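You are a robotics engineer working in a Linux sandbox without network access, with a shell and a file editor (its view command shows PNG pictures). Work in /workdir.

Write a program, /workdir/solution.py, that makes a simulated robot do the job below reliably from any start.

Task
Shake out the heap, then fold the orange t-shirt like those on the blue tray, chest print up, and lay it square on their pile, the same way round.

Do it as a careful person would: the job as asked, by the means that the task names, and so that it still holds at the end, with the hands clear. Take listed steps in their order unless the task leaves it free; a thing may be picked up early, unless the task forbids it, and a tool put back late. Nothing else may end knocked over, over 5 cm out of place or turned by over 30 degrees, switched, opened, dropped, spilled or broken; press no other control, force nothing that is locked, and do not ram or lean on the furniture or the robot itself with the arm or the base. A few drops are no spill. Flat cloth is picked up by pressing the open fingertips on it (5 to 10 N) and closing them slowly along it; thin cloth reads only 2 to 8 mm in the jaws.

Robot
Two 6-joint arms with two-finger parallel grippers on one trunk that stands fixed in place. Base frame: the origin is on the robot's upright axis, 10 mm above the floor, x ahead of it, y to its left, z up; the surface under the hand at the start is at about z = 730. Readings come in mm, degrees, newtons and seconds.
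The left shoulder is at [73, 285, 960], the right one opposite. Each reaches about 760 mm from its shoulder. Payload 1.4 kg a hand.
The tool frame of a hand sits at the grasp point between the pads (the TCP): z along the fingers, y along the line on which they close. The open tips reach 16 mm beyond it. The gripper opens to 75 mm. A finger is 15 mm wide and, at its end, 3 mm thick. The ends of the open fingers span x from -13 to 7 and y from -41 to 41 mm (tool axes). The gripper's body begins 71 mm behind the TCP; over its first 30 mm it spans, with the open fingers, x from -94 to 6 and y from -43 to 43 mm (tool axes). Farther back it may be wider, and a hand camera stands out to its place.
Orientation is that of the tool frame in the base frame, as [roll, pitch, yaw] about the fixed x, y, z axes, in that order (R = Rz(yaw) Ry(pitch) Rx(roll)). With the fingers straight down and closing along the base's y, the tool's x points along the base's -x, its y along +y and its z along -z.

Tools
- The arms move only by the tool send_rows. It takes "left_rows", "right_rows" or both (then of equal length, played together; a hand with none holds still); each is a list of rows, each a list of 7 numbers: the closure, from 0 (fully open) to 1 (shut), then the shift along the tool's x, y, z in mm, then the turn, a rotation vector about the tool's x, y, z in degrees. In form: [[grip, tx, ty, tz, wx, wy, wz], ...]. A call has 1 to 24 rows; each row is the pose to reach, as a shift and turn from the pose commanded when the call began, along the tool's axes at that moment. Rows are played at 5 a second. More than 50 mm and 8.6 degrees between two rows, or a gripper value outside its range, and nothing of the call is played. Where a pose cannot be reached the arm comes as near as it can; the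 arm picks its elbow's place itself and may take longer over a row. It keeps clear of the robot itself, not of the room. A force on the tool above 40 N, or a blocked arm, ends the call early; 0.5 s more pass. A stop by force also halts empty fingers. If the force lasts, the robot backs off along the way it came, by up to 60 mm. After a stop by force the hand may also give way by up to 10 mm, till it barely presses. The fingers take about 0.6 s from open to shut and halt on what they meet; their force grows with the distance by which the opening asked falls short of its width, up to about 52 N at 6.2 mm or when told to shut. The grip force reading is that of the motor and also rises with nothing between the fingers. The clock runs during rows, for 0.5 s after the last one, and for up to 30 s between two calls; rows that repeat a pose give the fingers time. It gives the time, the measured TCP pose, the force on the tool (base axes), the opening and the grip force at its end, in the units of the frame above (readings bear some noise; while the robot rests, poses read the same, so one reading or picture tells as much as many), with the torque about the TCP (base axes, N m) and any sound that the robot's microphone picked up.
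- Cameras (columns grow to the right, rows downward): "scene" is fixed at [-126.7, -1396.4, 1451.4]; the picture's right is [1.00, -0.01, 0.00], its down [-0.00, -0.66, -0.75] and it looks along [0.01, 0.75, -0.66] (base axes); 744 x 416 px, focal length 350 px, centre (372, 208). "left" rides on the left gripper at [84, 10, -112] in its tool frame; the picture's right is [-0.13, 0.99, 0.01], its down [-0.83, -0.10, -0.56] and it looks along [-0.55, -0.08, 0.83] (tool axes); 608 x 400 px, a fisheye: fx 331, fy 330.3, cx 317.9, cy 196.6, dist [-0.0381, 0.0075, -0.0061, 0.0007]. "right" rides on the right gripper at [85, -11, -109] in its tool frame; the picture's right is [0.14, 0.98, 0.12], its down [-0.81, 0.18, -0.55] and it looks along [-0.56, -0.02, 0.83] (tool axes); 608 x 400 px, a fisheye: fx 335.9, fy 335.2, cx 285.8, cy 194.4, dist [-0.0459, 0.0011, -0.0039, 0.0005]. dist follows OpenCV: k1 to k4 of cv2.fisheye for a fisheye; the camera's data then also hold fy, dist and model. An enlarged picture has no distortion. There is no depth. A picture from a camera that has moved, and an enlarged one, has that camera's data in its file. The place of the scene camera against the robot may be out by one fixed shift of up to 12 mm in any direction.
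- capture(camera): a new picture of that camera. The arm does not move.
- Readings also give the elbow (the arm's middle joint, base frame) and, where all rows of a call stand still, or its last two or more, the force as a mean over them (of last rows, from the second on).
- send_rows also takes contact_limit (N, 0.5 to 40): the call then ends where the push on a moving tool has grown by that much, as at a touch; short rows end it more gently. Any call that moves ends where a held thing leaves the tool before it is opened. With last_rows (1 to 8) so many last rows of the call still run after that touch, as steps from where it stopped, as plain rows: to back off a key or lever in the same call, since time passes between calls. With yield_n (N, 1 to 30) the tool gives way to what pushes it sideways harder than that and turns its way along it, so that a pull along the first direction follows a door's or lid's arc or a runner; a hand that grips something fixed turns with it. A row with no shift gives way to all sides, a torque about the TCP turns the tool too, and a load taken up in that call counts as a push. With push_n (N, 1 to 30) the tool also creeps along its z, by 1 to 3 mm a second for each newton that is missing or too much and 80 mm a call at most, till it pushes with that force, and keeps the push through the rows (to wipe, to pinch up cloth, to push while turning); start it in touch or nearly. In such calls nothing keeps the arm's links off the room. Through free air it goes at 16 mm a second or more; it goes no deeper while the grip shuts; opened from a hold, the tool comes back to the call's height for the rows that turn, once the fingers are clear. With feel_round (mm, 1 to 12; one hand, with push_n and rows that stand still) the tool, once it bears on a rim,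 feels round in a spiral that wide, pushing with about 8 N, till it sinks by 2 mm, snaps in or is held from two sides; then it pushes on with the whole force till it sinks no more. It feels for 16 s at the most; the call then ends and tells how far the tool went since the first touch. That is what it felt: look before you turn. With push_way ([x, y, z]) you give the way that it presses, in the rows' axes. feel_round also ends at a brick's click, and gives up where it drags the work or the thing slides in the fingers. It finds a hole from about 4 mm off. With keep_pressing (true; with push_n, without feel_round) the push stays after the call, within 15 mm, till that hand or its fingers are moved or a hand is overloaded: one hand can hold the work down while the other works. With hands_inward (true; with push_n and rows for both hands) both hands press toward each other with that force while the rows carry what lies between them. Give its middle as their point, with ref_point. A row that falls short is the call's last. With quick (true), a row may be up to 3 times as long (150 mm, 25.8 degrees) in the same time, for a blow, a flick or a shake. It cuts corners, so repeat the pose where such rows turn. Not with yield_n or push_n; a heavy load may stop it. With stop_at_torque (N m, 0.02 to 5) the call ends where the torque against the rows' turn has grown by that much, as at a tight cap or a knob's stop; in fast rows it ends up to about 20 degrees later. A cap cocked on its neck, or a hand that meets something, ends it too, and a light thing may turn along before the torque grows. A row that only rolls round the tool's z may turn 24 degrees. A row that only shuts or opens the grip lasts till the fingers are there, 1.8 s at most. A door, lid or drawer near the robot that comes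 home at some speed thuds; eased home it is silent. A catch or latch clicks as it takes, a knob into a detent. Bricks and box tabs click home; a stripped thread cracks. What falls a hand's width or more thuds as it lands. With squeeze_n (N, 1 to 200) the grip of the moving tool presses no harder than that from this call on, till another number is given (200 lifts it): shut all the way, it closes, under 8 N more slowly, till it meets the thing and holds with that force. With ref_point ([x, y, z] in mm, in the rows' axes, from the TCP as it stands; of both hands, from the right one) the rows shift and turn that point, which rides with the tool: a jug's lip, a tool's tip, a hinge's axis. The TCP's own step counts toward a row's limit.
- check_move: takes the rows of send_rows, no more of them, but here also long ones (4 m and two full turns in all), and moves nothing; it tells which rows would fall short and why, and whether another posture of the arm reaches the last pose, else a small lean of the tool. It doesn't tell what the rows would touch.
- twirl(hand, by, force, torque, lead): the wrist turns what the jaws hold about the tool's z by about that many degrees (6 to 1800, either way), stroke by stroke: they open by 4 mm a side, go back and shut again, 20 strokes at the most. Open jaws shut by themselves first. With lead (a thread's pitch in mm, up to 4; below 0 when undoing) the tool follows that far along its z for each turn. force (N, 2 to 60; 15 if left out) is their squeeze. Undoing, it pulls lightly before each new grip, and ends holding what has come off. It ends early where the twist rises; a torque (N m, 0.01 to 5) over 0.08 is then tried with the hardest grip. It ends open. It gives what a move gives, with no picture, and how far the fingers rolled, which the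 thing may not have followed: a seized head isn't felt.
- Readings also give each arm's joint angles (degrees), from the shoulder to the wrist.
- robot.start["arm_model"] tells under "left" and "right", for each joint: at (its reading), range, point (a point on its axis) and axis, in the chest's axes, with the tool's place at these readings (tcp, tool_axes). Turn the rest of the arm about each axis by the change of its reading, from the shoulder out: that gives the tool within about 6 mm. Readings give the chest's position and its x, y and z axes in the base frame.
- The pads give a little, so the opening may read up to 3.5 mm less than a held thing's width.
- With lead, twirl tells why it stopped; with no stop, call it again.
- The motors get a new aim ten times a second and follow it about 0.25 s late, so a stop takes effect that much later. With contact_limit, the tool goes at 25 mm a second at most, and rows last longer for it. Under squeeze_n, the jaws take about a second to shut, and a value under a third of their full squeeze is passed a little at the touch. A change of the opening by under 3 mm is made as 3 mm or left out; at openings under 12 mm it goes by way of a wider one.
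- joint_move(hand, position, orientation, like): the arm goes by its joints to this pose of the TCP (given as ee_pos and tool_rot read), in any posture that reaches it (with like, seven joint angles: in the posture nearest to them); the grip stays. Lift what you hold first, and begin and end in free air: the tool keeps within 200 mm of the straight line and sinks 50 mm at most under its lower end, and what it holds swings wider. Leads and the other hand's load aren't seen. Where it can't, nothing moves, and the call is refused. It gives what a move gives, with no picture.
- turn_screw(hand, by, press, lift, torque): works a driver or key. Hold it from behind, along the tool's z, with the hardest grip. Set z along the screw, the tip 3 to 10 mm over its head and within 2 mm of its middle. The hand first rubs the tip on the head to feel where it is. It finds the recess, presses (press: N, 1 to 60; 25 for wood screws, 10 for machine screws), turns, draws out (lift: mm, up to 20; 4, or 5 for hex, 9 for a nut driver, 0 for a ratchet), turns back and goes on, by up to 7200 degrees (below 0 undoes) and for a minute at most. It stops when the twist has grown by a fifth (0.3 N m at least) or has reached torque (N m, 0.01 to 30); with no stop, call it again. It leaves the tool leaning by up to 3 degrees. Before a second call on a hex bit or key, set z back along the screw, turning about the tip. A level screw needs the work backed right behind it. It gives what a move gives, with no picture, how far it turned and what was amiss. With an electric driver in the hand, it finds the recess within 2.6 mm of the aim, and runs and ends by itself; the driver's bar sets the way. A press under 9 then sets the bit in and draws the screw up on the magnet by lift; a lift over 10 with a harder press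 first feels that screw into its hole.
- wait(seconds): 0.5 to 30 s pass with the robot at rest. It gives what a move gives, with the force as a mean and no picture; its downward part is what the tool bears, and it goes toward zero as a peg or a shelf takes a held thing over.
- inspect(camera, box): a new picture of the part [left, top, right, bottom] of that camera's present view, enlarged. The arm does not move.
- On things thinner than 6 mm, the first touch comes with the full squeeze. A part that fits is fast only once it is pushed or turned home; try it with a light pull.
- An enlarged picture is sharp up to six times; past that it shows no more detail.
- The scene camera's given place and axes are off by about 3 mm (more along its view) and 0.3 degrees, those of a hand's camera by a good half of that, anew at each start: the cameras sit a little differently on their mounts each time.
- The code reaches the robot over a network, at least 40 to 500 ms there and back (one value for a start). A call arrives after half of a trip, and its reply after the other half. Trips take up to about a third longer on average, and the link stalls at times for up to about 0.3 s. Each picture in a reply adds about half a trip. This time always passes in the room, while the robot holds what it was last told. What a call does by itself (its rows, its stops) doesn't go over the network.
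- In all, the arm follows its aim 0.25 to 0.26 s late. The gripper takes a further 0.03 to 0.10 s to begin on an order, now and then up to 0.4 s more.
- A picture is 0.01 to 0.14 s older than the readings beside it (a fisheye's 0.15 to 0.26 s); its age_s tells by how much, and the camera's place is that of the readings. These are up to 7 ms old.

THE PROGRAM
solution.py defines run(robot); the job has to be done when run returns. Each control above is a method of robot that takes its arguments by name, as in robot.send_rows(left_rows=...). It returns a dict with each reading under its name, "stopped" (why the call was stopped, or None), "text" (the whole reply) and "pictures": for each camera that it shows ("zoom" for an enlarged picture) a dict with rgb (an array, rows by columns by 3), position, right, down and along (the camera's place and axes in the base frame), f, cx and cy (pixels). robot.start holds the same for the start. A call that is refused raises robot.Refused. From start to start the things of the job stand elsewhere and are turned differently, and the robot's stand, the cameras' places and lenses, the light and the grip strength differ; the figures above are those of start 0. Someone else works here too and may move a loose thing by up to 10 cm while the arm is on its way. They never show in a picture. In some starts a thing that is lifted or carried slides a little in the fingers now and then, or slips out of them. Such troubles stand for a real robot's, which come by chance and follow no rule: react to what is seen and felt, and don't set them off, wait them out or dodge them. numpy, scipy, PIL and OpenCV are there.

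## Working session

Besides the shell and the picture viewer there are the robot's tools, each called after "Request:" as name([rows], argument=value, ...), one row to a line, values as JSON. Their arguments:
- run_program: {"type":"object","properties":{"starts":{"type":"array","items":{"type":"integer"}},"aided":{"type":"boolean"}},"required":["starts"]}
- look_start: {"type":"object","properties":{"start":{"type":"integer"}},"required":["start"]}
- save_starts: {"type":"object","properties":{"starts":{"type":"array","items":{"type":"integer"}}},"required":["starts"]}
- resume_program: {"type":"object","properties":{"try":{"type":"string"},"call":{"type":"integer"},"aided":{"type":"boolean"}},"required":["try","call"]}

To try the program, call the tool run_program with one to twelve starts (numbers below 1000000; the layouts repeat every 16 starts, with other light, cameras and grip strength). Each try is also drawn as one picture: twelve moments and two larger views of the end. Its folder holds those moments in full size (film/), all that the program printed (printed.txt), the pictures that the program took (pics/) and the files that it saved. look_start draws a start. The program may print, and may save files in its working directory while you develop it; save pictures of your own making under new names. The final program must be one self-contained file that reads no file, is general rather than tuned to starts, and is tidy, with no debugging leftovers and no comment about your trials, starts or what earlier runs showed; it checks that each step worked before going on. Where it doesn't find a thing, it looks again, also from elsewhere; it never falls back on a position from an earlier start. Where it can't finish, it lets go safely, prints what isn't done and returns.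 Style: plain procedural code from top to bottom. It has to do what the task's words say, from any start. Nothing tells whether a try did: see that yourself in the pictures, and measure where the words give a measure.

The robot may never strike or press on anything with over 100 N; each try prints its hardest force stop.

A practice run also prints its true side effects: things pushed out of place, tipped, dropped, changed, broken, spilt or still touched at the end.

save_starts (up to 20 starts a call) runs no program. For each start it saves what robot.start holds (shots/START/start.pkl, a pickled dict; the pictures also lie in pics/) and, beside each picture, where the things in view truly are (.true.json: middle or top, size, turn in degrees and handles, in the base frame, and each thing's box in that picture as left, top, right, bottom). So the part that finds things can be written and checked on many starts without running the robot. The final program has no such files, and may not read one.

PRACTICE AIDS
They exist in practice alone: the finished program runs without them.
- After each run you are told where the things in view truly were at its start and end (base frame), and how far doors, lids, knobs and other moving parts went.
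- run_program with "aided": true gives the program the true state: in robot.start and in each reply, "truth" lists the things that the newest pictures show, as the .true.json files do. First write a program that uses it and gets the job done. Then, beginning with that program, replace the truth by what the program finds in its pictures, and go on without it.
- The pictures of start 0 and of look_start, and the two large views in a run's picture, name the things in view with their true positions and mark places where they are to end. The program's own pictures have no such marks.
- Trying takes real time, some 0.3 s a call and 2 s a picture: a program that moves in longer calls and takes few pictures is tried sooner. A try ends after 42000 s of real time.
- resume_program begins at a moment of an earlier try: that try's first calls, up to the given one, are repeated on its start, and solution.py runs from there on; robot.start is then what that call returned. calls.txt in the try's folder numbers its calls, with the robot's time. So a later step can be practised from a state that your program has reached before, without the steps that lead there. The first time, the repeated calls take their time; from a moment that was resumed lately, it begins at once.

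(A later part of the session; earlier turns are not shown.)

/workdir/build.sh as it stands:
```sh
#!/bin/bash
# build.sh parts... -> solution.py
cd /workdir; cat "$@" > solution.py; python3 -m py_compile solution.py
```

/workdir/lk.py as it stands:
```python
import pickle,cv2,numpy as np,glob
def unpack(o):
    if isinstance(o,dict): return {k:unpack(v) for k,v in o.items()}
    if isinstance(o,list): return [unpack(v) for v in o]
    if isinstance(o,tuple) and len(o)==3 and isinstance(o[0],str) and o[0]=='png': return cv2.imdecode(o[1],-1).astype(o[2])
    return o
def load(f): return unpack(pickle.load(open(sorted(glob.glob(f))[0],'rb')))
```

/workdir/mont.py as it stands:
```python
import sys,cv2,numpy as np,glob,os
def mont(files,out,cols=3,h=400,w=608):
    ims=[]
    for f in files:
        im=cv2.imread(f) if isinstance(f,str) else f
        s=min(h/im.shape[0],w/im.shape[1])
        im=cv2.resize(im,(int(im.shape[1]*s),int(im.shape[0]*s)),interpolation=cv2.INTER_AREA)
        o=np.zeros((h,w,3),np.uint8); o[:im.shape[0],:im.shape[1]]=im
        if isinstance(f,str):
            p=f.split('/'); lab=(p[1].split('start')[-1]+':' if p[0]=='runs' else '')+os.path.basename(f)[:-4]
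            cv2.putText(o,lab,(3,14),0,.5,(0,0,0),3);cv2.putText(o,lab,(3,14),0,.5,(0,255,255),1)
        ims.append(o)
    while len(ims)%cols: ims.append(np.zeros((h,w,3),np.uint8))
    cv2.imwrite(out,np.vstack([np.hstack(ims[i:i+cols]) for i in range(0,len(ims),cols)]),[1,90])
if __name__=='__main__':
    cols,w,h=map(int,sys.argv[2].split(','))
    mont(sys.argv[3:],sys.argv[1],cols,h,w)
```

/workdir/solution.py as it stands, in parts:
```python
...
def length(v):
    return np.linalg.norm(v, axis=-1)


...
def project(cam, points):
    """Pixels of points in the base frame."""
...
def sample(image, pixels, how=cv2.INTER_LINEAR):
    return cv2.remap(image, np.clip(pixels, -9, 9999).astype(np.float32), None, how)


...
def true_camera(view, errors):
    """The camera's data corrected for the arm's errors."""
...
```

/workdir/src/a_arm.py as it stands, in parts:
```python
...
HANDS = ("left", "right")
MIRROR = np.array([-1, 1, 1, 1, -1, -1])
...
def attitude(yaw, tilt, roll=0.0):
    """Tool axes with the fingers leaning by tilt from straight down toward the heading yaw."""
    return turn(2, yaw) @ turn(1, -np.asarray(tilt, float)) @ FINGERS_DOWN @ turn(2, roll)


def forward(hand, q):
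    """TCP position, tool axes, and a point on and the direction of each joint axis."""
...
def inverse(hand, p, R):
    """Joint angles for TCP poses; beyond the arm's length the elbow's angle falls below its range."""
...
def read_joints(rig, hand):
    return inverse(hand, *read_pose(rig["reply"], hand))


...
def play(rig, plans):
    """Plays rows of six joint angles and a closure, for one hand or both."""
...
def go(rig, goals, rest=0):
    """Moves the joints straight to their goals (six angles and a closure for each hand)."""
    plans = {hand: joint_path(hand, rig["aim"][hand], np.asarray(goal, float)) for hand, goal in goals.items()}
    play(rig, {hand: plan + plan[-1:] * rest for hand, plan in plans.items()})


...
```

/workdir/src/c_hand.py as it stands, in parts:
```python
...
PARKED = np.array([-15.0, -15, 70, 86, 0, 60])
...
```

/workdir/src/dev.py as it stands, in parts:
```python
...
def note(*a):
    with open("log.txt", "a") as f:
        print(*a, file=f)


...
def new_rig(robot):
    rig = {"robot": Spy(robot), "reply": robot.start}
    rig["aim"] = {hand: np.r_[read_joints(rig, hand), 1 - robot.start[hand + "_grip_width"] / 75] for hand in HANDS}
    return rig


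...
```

View /workdir/v/m.jpg

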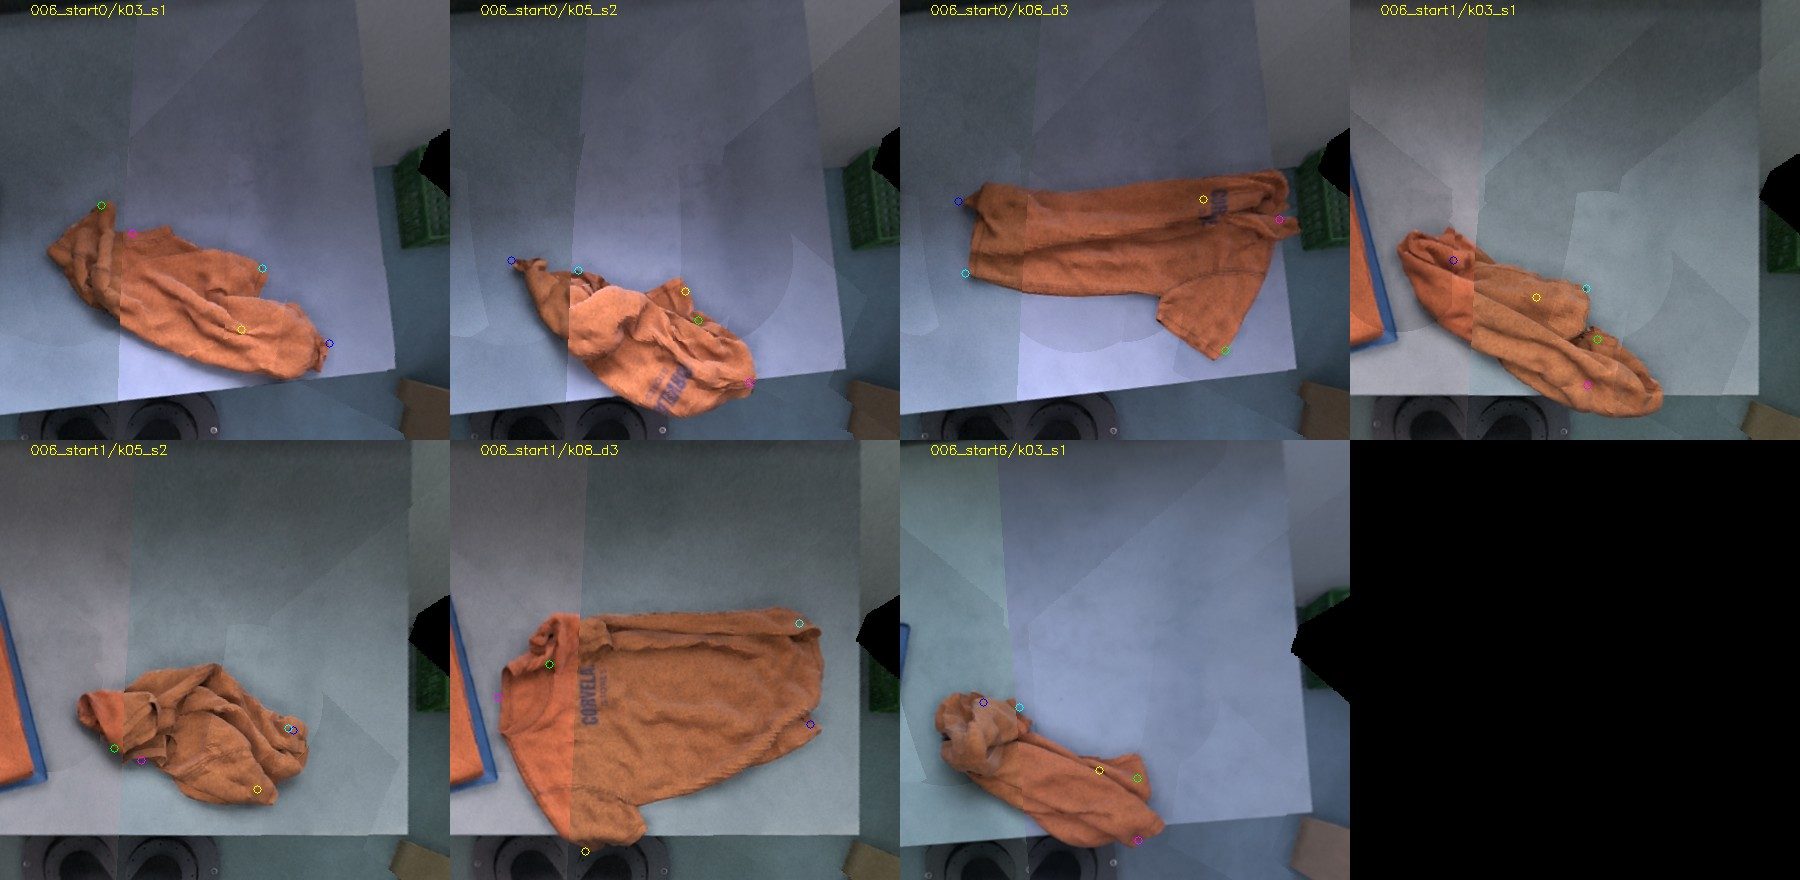

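View /workdir/runs/006_start0/film.png

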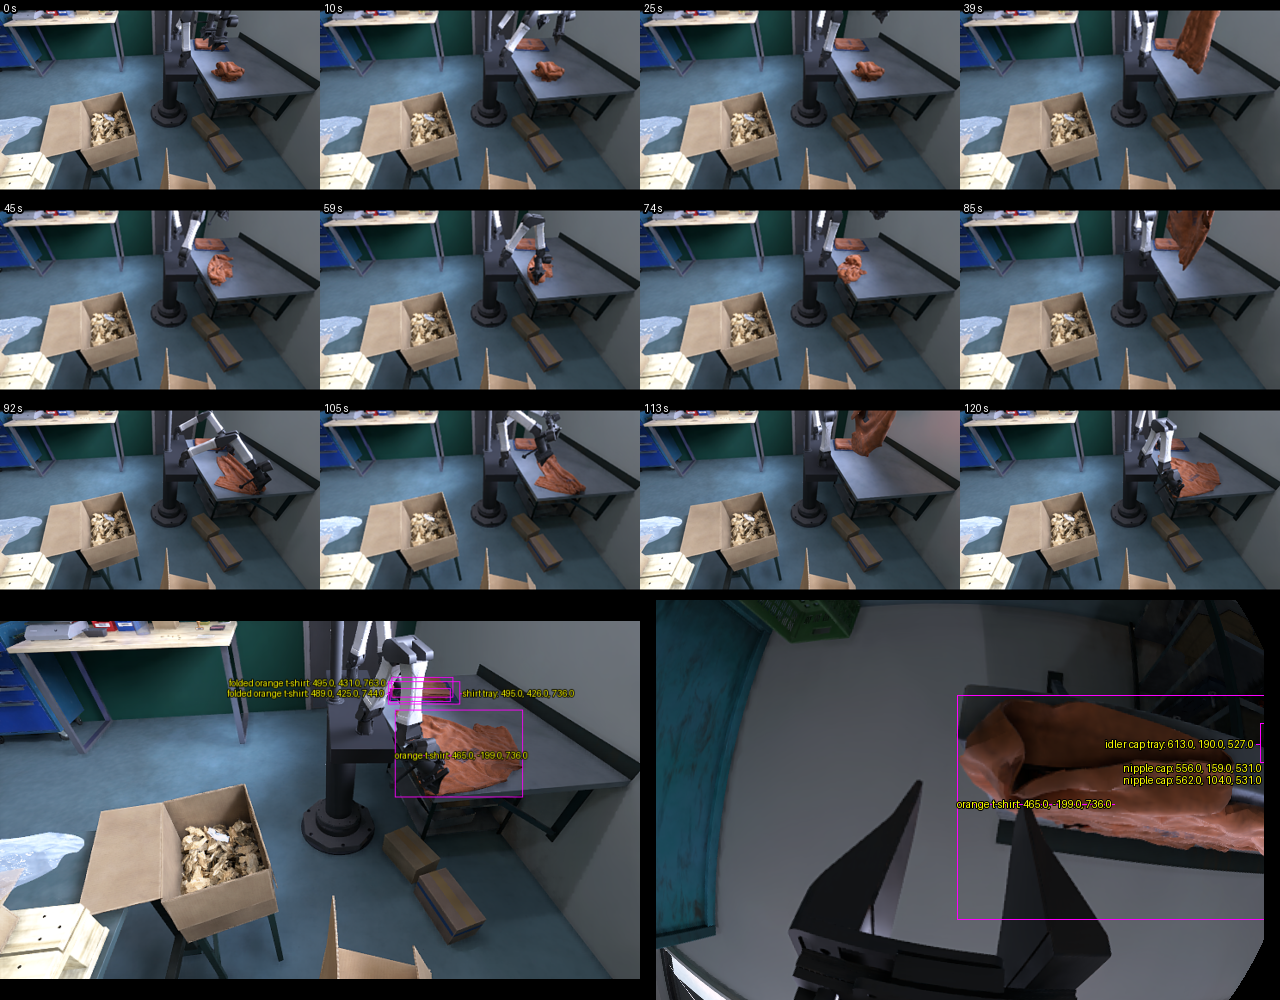

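```bash
cd /workdir && cat > hires.py <<'E'
from lk import *
import solution as S
def hires(k,rig,box=(200,800,-640,200),mm=1.0,h=5):
    X,Y=np.meshgrid(np.arange(box[1],box[0],-mm),np.arange(box[3],box[2],-mm),indexing='ij')
    P=np.dstack([X,Y,X*0+rig['table_z']+h]);rgb=np.zeros(X.shape+(3,),np.uint8);best=np.zeros(X.shape)
    for v,w in [(v,1) for v in k['views']]+[(v,1.3) for v in k['zooms']]:
        c=S.true_camera(v,rig['errors'][v['hand']]);px=S.project(c,P);f=S.sample(v['free'],px,0)>0
        worth=f*w*(1.3 if v['hand']=='right' else 1)*(c['position'][2]-P[...,2])/S.length(P-c['position']);m=worth>best
        rgb[m]=S.sample(c['rgb'],px)[m];best=np.maximum(best,worth)
    return rgb[...,::-1].copy()
E
python3 - <<'E'
from hires import *
from mont import mont
ims=[hires(load(f'runs/006_start{s}/k08*'),load(f'runs/006_start{s}/k00*')) for s in (0,1)]
mont(ims,'v/m.jpg',2,600,840)
ims=[]
for f in ['0/k06','0/k09','1/k06','4/k0?_snap_p3','4/k02','7/k02','0/k10']:
    ims+=[p['rgb'][...,::-1].copy() for p in load(f'runs/006_start{f}*')['pics']]
mont(ims,'v/m2.jpg',4,300,480)
E
```

```text
(no output)
```

View /workdir/v/m.jpg

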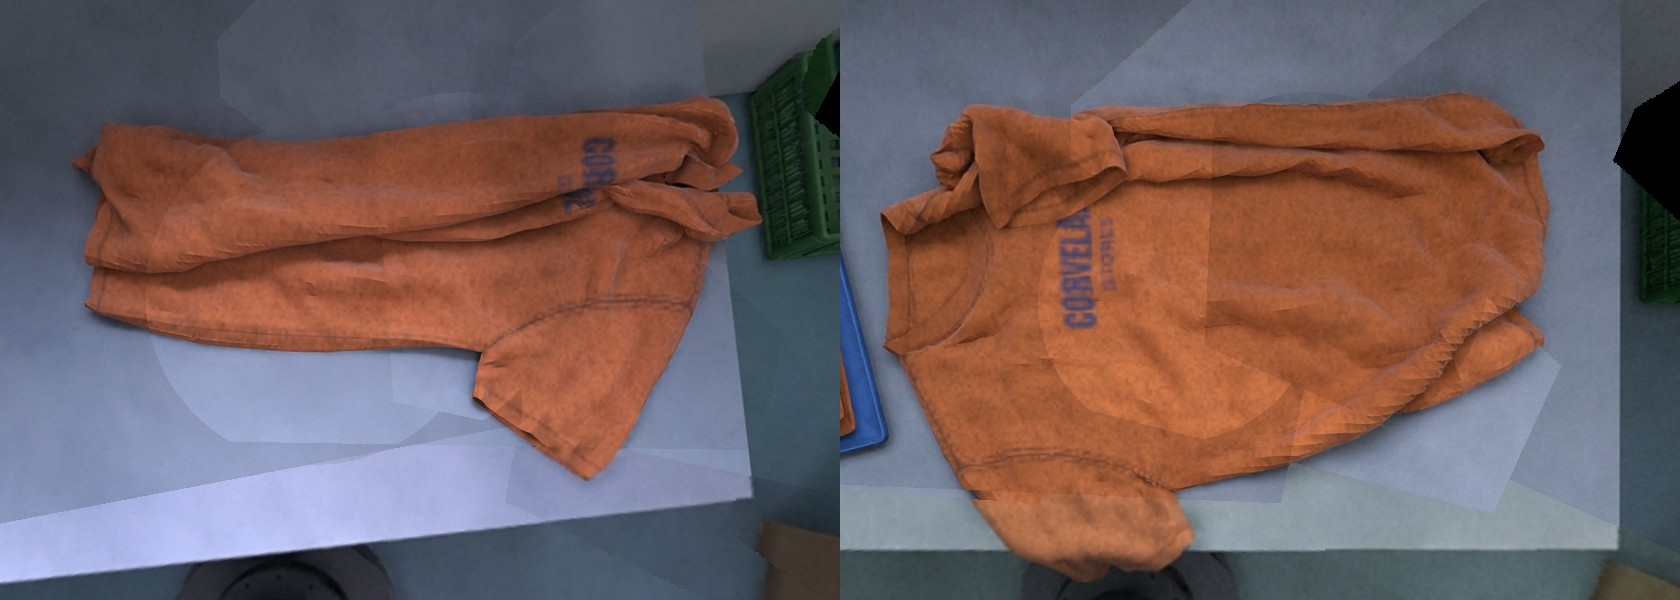

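View /workdir/v/m2.jpg

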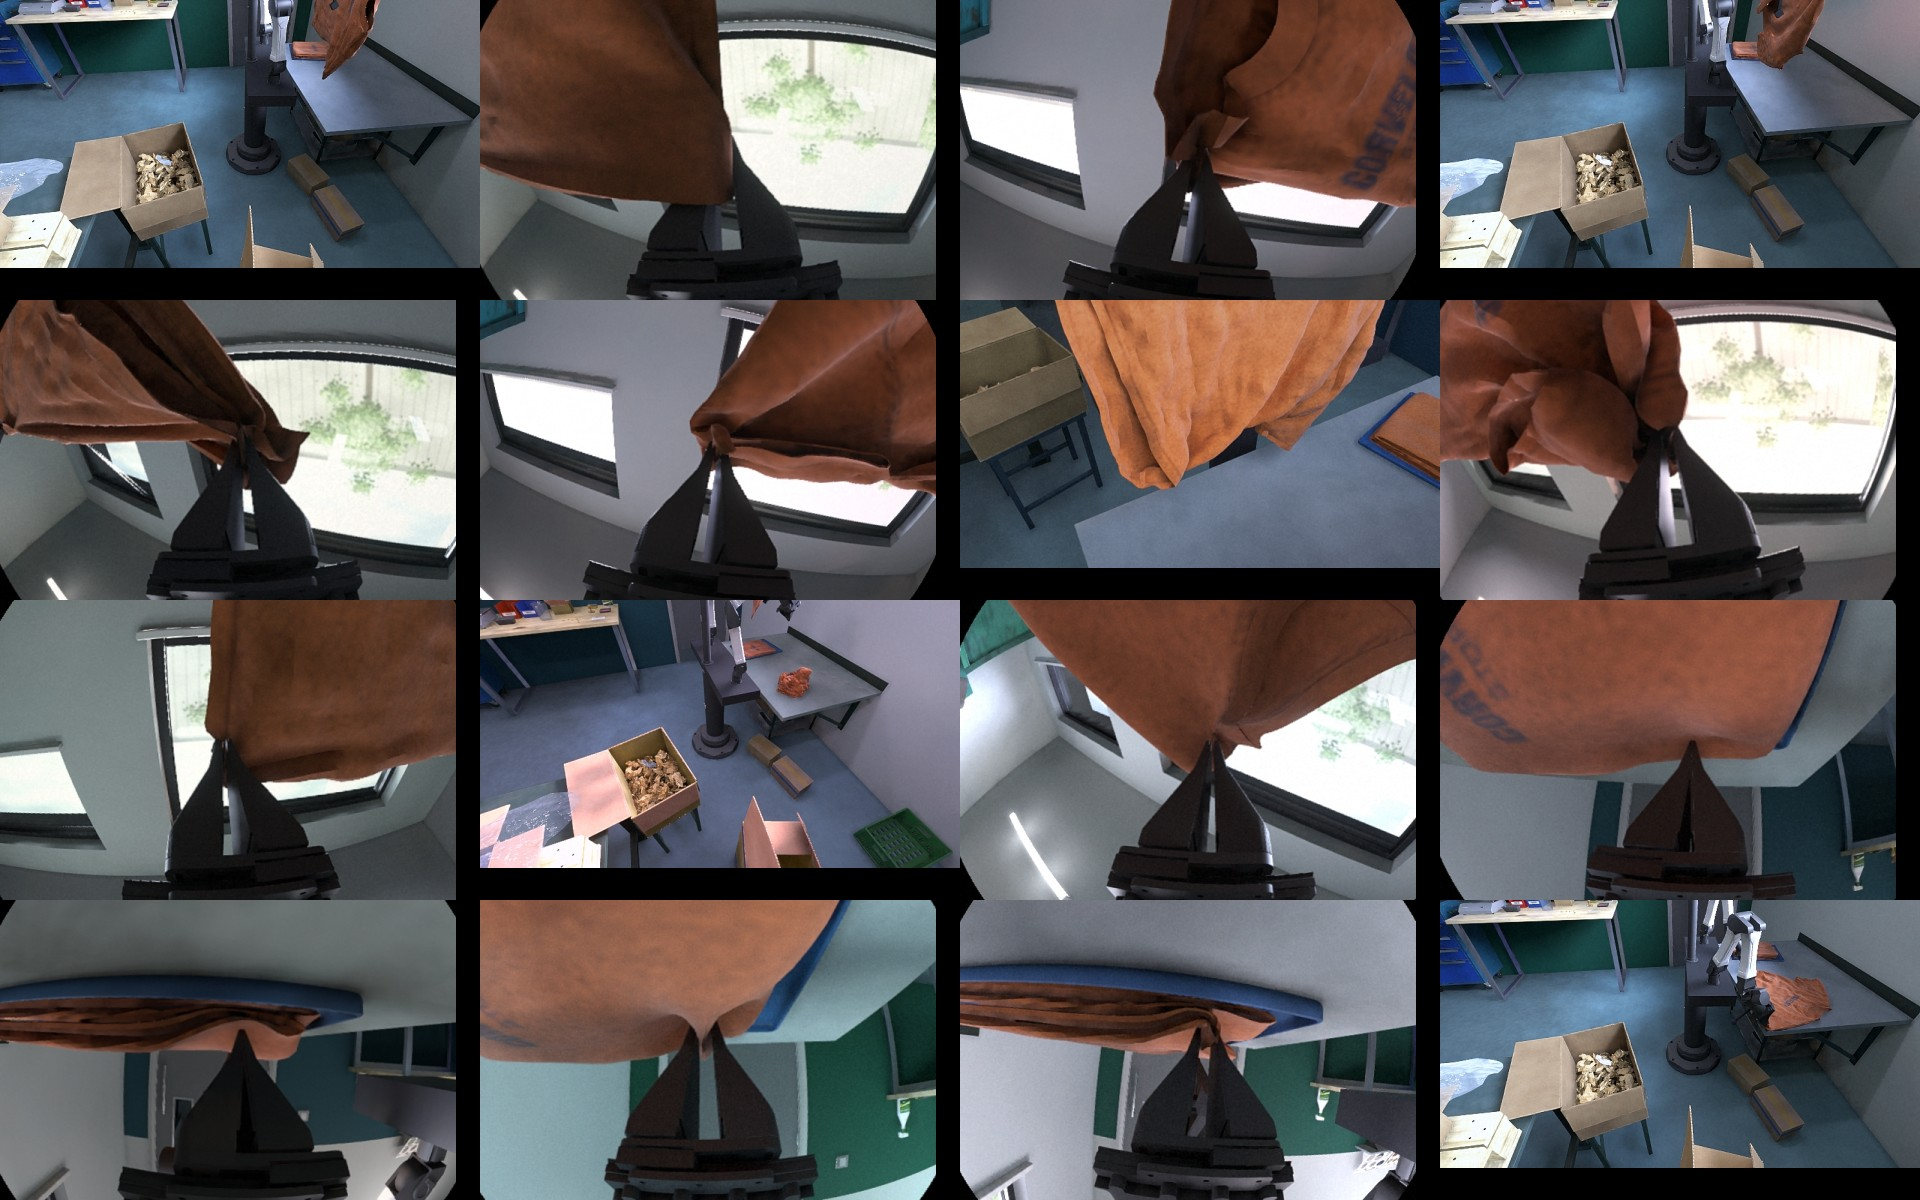

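```bash
cd /workdir && cat > src/e4.py <<'E'


def run(robot):
    rig = new_rig(robot)
    rig["errors"] = {h: np.zeros(24) for h in HANDS}
    rig["table_z"] = 735
    go(rig, {"left": np.r_[PARKED * MIRROR, 1], "right": np.r_[inverse("right", np.array([400, -60, 950.]), attitude(0, 0)), 0.25]})
    p0, R0 = forward("right", rig["aim"]["right"])[:2]
    first = True
    for y, z in ((-180, 760), (-180, 830), (-180, 900), (-540, 790), (20, 790)):
        for yaw, tilt in ((0, 0), (0, 20), (0, 40), (0, -20), (60, 0), (90, 0), (-60, 20), (120, 0)):
            R = attitude(yaw, tilt)
            xs = np.linspace(380, 150, 24)
            if (np.abs(inverse("right", np.array([300, y, z * 1.]), R)[5]) > 115):
                continue
            rows = [[0.25, *((np.array([x, y, z]) - p0) @ R0), *Rotation.from_matrix(R0.T @ R).as_rotvec(degrees=True)] for x in xs]
            r = robot.check_move(right_rows=np.array(rows).tolist())
            if first:
                note(r.keys())
            note(y, z, yaw, tilt, r["text"][:1500 if first else 260].replace("\n", " | "))
            first = False
    for x in (300, 280, 260):
        R = attitude(0, 15)
        go(rig, {"right": np.r_[inverse("right", np.array([x, -20, 960.]), R), 0.25]})
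        try:
            play(rig, {"right": [np.r_[inverse("right", np.array([x, -20, z * 1.]), R), 0.25] for z in (900, 840, 800, 770, 770, 770, 770)]})
        except Trouble as t:
            note(t)
        note(rig["reply"]["text"], rig["reply"].keys())
        rig["aim"]["right"][:6] = read_joints(rig, "right")
E
./build.sh src/a_arm.py src/b_see.py src/c_hand.py src/dev.py src/e4.py
```

```text
(no output)
```

Request:
run_program(starts=[4], aided=true)

```text
start 4: the program ran to its end; ended at 14 s after 44 calls; force stops 0; side effects: none; picture: runs/007_start4/film.png
truly, at the start (base frame, mm): orange t-shirt middle [501.0, -322.0, 776.0], its own corners (two of the hem, then the upper outer ends) [[457.0, -378.0, 735.0], [474.0, -330.0, 735.0], [590.0, -371.0, 740.0], [442.0, -411.0, 735.0]], the middle of its top edge [418.0, -236.0, 737.0], 13% lying open
truly, at the end (base frame, mm): orange t-shirt middle [501.0, -322.0, 776.0], its own corners (two of the hem, then the upper outer ends) [[457.0, -378.0, 735.0], [474.0, -330.0, 735.0], [590.0, -371.0, 740.0], [442.0, -411.0, 735.0]], the middle of its top edge [418.0, -236.0, 737.0], 13% lying open
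```

```bash
cd /workdir && cut -c1-700 runs/007_start4/log.txt | grep -v -E '^(left|chest|right_(tor|ft|el|gr|tool))' | awk 'NR<=4{print;next}{print substr($0,1,230)}'
```

```text
[2.0 +2.0 w2/2] send_rows n7 Q  l: [ 312.6  331.5 1202.2] F[ 1.5 -0.3  2.7] g0.0/40.3 r: [399.5 -56.8 952.6] F[2.6 1.6 0.9] g56.1/0.1
dict_keys(['stopped', 'text', 'right hand would fall short', 'truth', 'pictures'])
-180 760 0 0 right hand would fall short: row 22, 23, 24 (row 22: the arm would meet the robot's body; short by 8.0 mm and 0.0 degrees; no clear posture reaches the last pose from here)
-180 760 0 20 right hand would fall short: row 10, 11, 12, 13, 14, 15, 16, 17, 18, 19, 20, 21, 22, 23, 24 (row 10: the arm would meet the robot's body; short by 13.0 mm and 0.0 degrees; no clear posture reaches the last pose from here)
-180 760 0 40 right hand would fall short: row 8, 9, 10, 11, 12, 13, 14, 15, 16, 17, 18, 19, 20, 21, 22, 23, 24 (row 8: the arm would meet the robot's body; short by 10.0 mm and 0.0 degrees; no clear posture reaches the last pose 
-180 760 0 -20 right hand would fall short: row 24 (row 24: the arm would meet the robot's body; short by 9.0 mm and 0.0 degrees; no clear posture reaches the last pose from here; it does with the tool turned by [0.0, 15.0, 0.0] d
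-180 760 60 0 right hand would fall short: row 18, 19, 20, 21, 22, 23, 24 (row 18: the arm would meet the robot's body; short by 3.0 mm and 0.0 degrees; no clear posture reaches the last pose from here)
-180 760 90 0 right hand would fall short: row 18, 19, 20, 21, 22, 23, 24 (row 18: the arm would meet the robot's body; short by 7.0 mm and 0.0 degrees; no clear posture reaches the last pose from here)
-180 760 -60 20 right hand would fall short: row 15, 16, 17, 18, 19, 20, 21, 22, 23, 24 (row 15: the arm would meet the robot's body; short by 10.0 mm and 0.0 degrees; no clear posture reaches the last pose from here)
-180 760 120 0 right hand would fall short: row 14, 15, 16, 17, 18, 19, 20, 21, 22, 23, 24 (row 14: the arm would meet the robot's body; short by 6.0 mm and 0.0 degrees; no clear posture reaches the last pose from here)
-180 830 0 0 right hand would fall short: row 23, 24 (row 23: the arm would meet the robot's body; short by 11.0 mm and 0.0 degrees; no clear posture reaches the last pose from here)
-180 830 0 20 right hand would fall short: row 22, 23, 24 (row 22: the arm would meet the robot's body; short by 12.0 mm and 0.0 degrees; no clear posture reaches the last pose from here)
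-180 830 0 40 right hand would fall short: row 8, 9, 10, 11, 12, 13, 14, 15, 16, 17, 18, 19, 20, 21, 22, 23, 24 (row 8: the arm would meet the robot's body; short by 12.0 mm and 0.0 degrees; no clear posture reaches the last pose 
-180 830 0 -20 right hand would fall short: row 22, 23, 24 (row 22: the arm would meet the robot's body; short by 7.0 mm and 0.0 degrees; no clear posture reaches the last pose from here)
-180 830 60 0 right hand would fall short: row 19, 20, 21, 22, 23, 24 (row 19: the arm would meet the robot's body; short by 4.0 mm and 0.0 degrees; no clear posture reaches the last pose from here)
-180 830 90 0 right hand would fall short: row 19, 20, 21, 22, 23, 24 (row 19: the arm would meet the robot's body; short by 6.0 mm and 0.0 degrees; no clear posture reaches the last pose from here)
-180 830 -60 20 right hand would fall short: row 19, 20, 21, 22, 23, 24 (row 19: the arm would meet the robot's body; short by 10.0 mm and 0.0 degrees; no clear posture reaches the last pose from here)
-180 830 120 0 right hand would fall short: row 18, 19, 20, 21, 22, 23, 24 (row 18: the arm would meet the robot's body; short by 13.0 mm and 0.0 degrees; no clear posture reaches the last pose from here)
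-180 900 0 0 every row is in reach
-180 900 0 20 every row is in reach
-180 900 0 40 every row is in reach
-180 900 0 -20 every row is in reach
-180 900 60 0 every row is in reach
-180 900 90 0 every row is in reach
-180 900 -60 20 right hand would fall short: row 24 (row 24: joint 6 at its end (1 is at the shoulder); short by 5.0 mm and 0.0 degrees; no clear posture reaches the last pose from here; it does with the tool turned by [-7.0, 12.0
-180 900 120 0 every row is in reach
-540 790 0 0 every row is in reach
-540 790 0 20 every row is in reach
-540 790 0 40 every row is in reach
-540 790 0 -20 every row is in reach
-540 790 60 0 right hand would fall short: row 24 (row 24: joint 6 at its end (1 is at the shoulder); short by 12.0 mm and 0.0 degrees; no clear posture reaches the last pose from here; it does with the tool turned by [7.0, 13.0, 
-540 790 -60 20 every row is in reach
20 790 0 0 right hand would fall short: row 23, 24 (row 23: the arm would meet the robot's body; short by 11.0 mm and 0.0 degrees; no clear posture reaches the last pose from here)
20 790 0 20 right hand would fall short: row 11, 12, 13, 14, 15, 16, 17, 18, 19, 20, 21, 22, 23, 24 (row 11: the arm would meet the robot's body; short by 4.0 mm and 0.0 degrees; no clear posture reaches the last pose from here)
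20 790 0 40 right hand would fall short: row 8, 9, 10, 11, 12, 13, 14, 15, 16, 17, 18, 19, 20, 21, 22, 23, 24 (row 8: the arm would meet the robot's body; short by 12.0 mm and 0.0 degrees; no clear posture reaches the last pose fr
20 790 0 -20 right hand would fall short: row 1, 2, 23, 24 (row 1: joint 4 at its end (1 is at the shoulder); short by 45.0 mm and 5.0 degrees; no clear posture reaches the last pose from here)
20 790 60 0 right hand would fall short: row 18, 19, 20, 21, 22, 23, 24 (row 18: the arm would meet the robot's body; short by 3.0 mm and 0.0 degrees; no clear posture reaches the last pose from here)
20 790 90 0 right hand would fall short: row 18, 19, 20, 21, 22, 23, 24 (row 18: the arm would meet the robot's body; short by 9.0 mm and 0.0 degrees; no clear posture reaches the last pose from here)
20 790 120 0 right hand would fall short: row 14, 15, 16, 17, 18, 19, 20, 21, 22, 23, 24 (row 14: the arm would meet the robot's body; short by 6.0 mm and 0.0 degrees; no clear posture reaches the last pose from here)
[6.5 +4.5 w1/10] send_rows n2 Q  r: [298.7 -18.2 958.9] F[1.4 2.8 1. ] g56.1/0.0
[8.5 +2.0 w2/12] send_rows n7 Q  r: [299.5 -18.3 773.2] F[0.  0.3 0.9] g56.1/0.0
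clock: 8.5
right_ee_pos: [299.5, -18.3, 773.2]
right_mean force: [-0.23, 0.62, 0.54]
right_joint angles: [49.6, 33.0, 0.0, 111.1, 25.8, 101.1, 48.4]
right joints allow a turn about the tool's z of: [70.0, -170.0]
[9.7 +1.2 w1/13] send_rows n3 Q  r: [280.1 -21.5 957.2] F[-1.4 -2.6 -2.2] g56.1/0.0
[11.1 +1.4 w1/14] send_rows n7 Q  r: [280.4 -18.9 781.2] F[0.6 0.8 0.2] g56.1/0.0
clock: 11.1
right_ee_pos: [280.4, -18.9, 781.2]
right_joint angles: [52.0, 29.8, 0.0, 114.3, 26.4, 101.7, 51.1]
right hand out of reach, approached as far as the arm can: row 4 (row 4: the arm would meet the robot's body; short by 12.0 mm and 0.0 degrees)
right joints allow a turn about the tool's z of: [60.0, -130.0]
[12.3 +1.2 w1/15] send_rows n3 Q  r: [258.3 -20.9 956.7] F[ 0.1 -0.1 -0.6] g56.1/0.2
[13.7 +1.4 w1/16] send_rows n7 Q  r: [259.8 -19.8 783.7] F[-0.8  1.2  1.6] g56.1/0.1
clock: 13.7
right_ee_pos: [259.8, -19.8, 783.7]
right_joint angles: [54.6, 27.5, 0.0, 117.1, 26.5, 102.2, 53.7]
right hand out of reach, approached as far as the arm can: row 4 (row 4: the arm would meet the robot's body; short by 14.0 mm and 0.0 degrees)
right joints allow a turn about the tool's z of: [60.0, -100.0]
```

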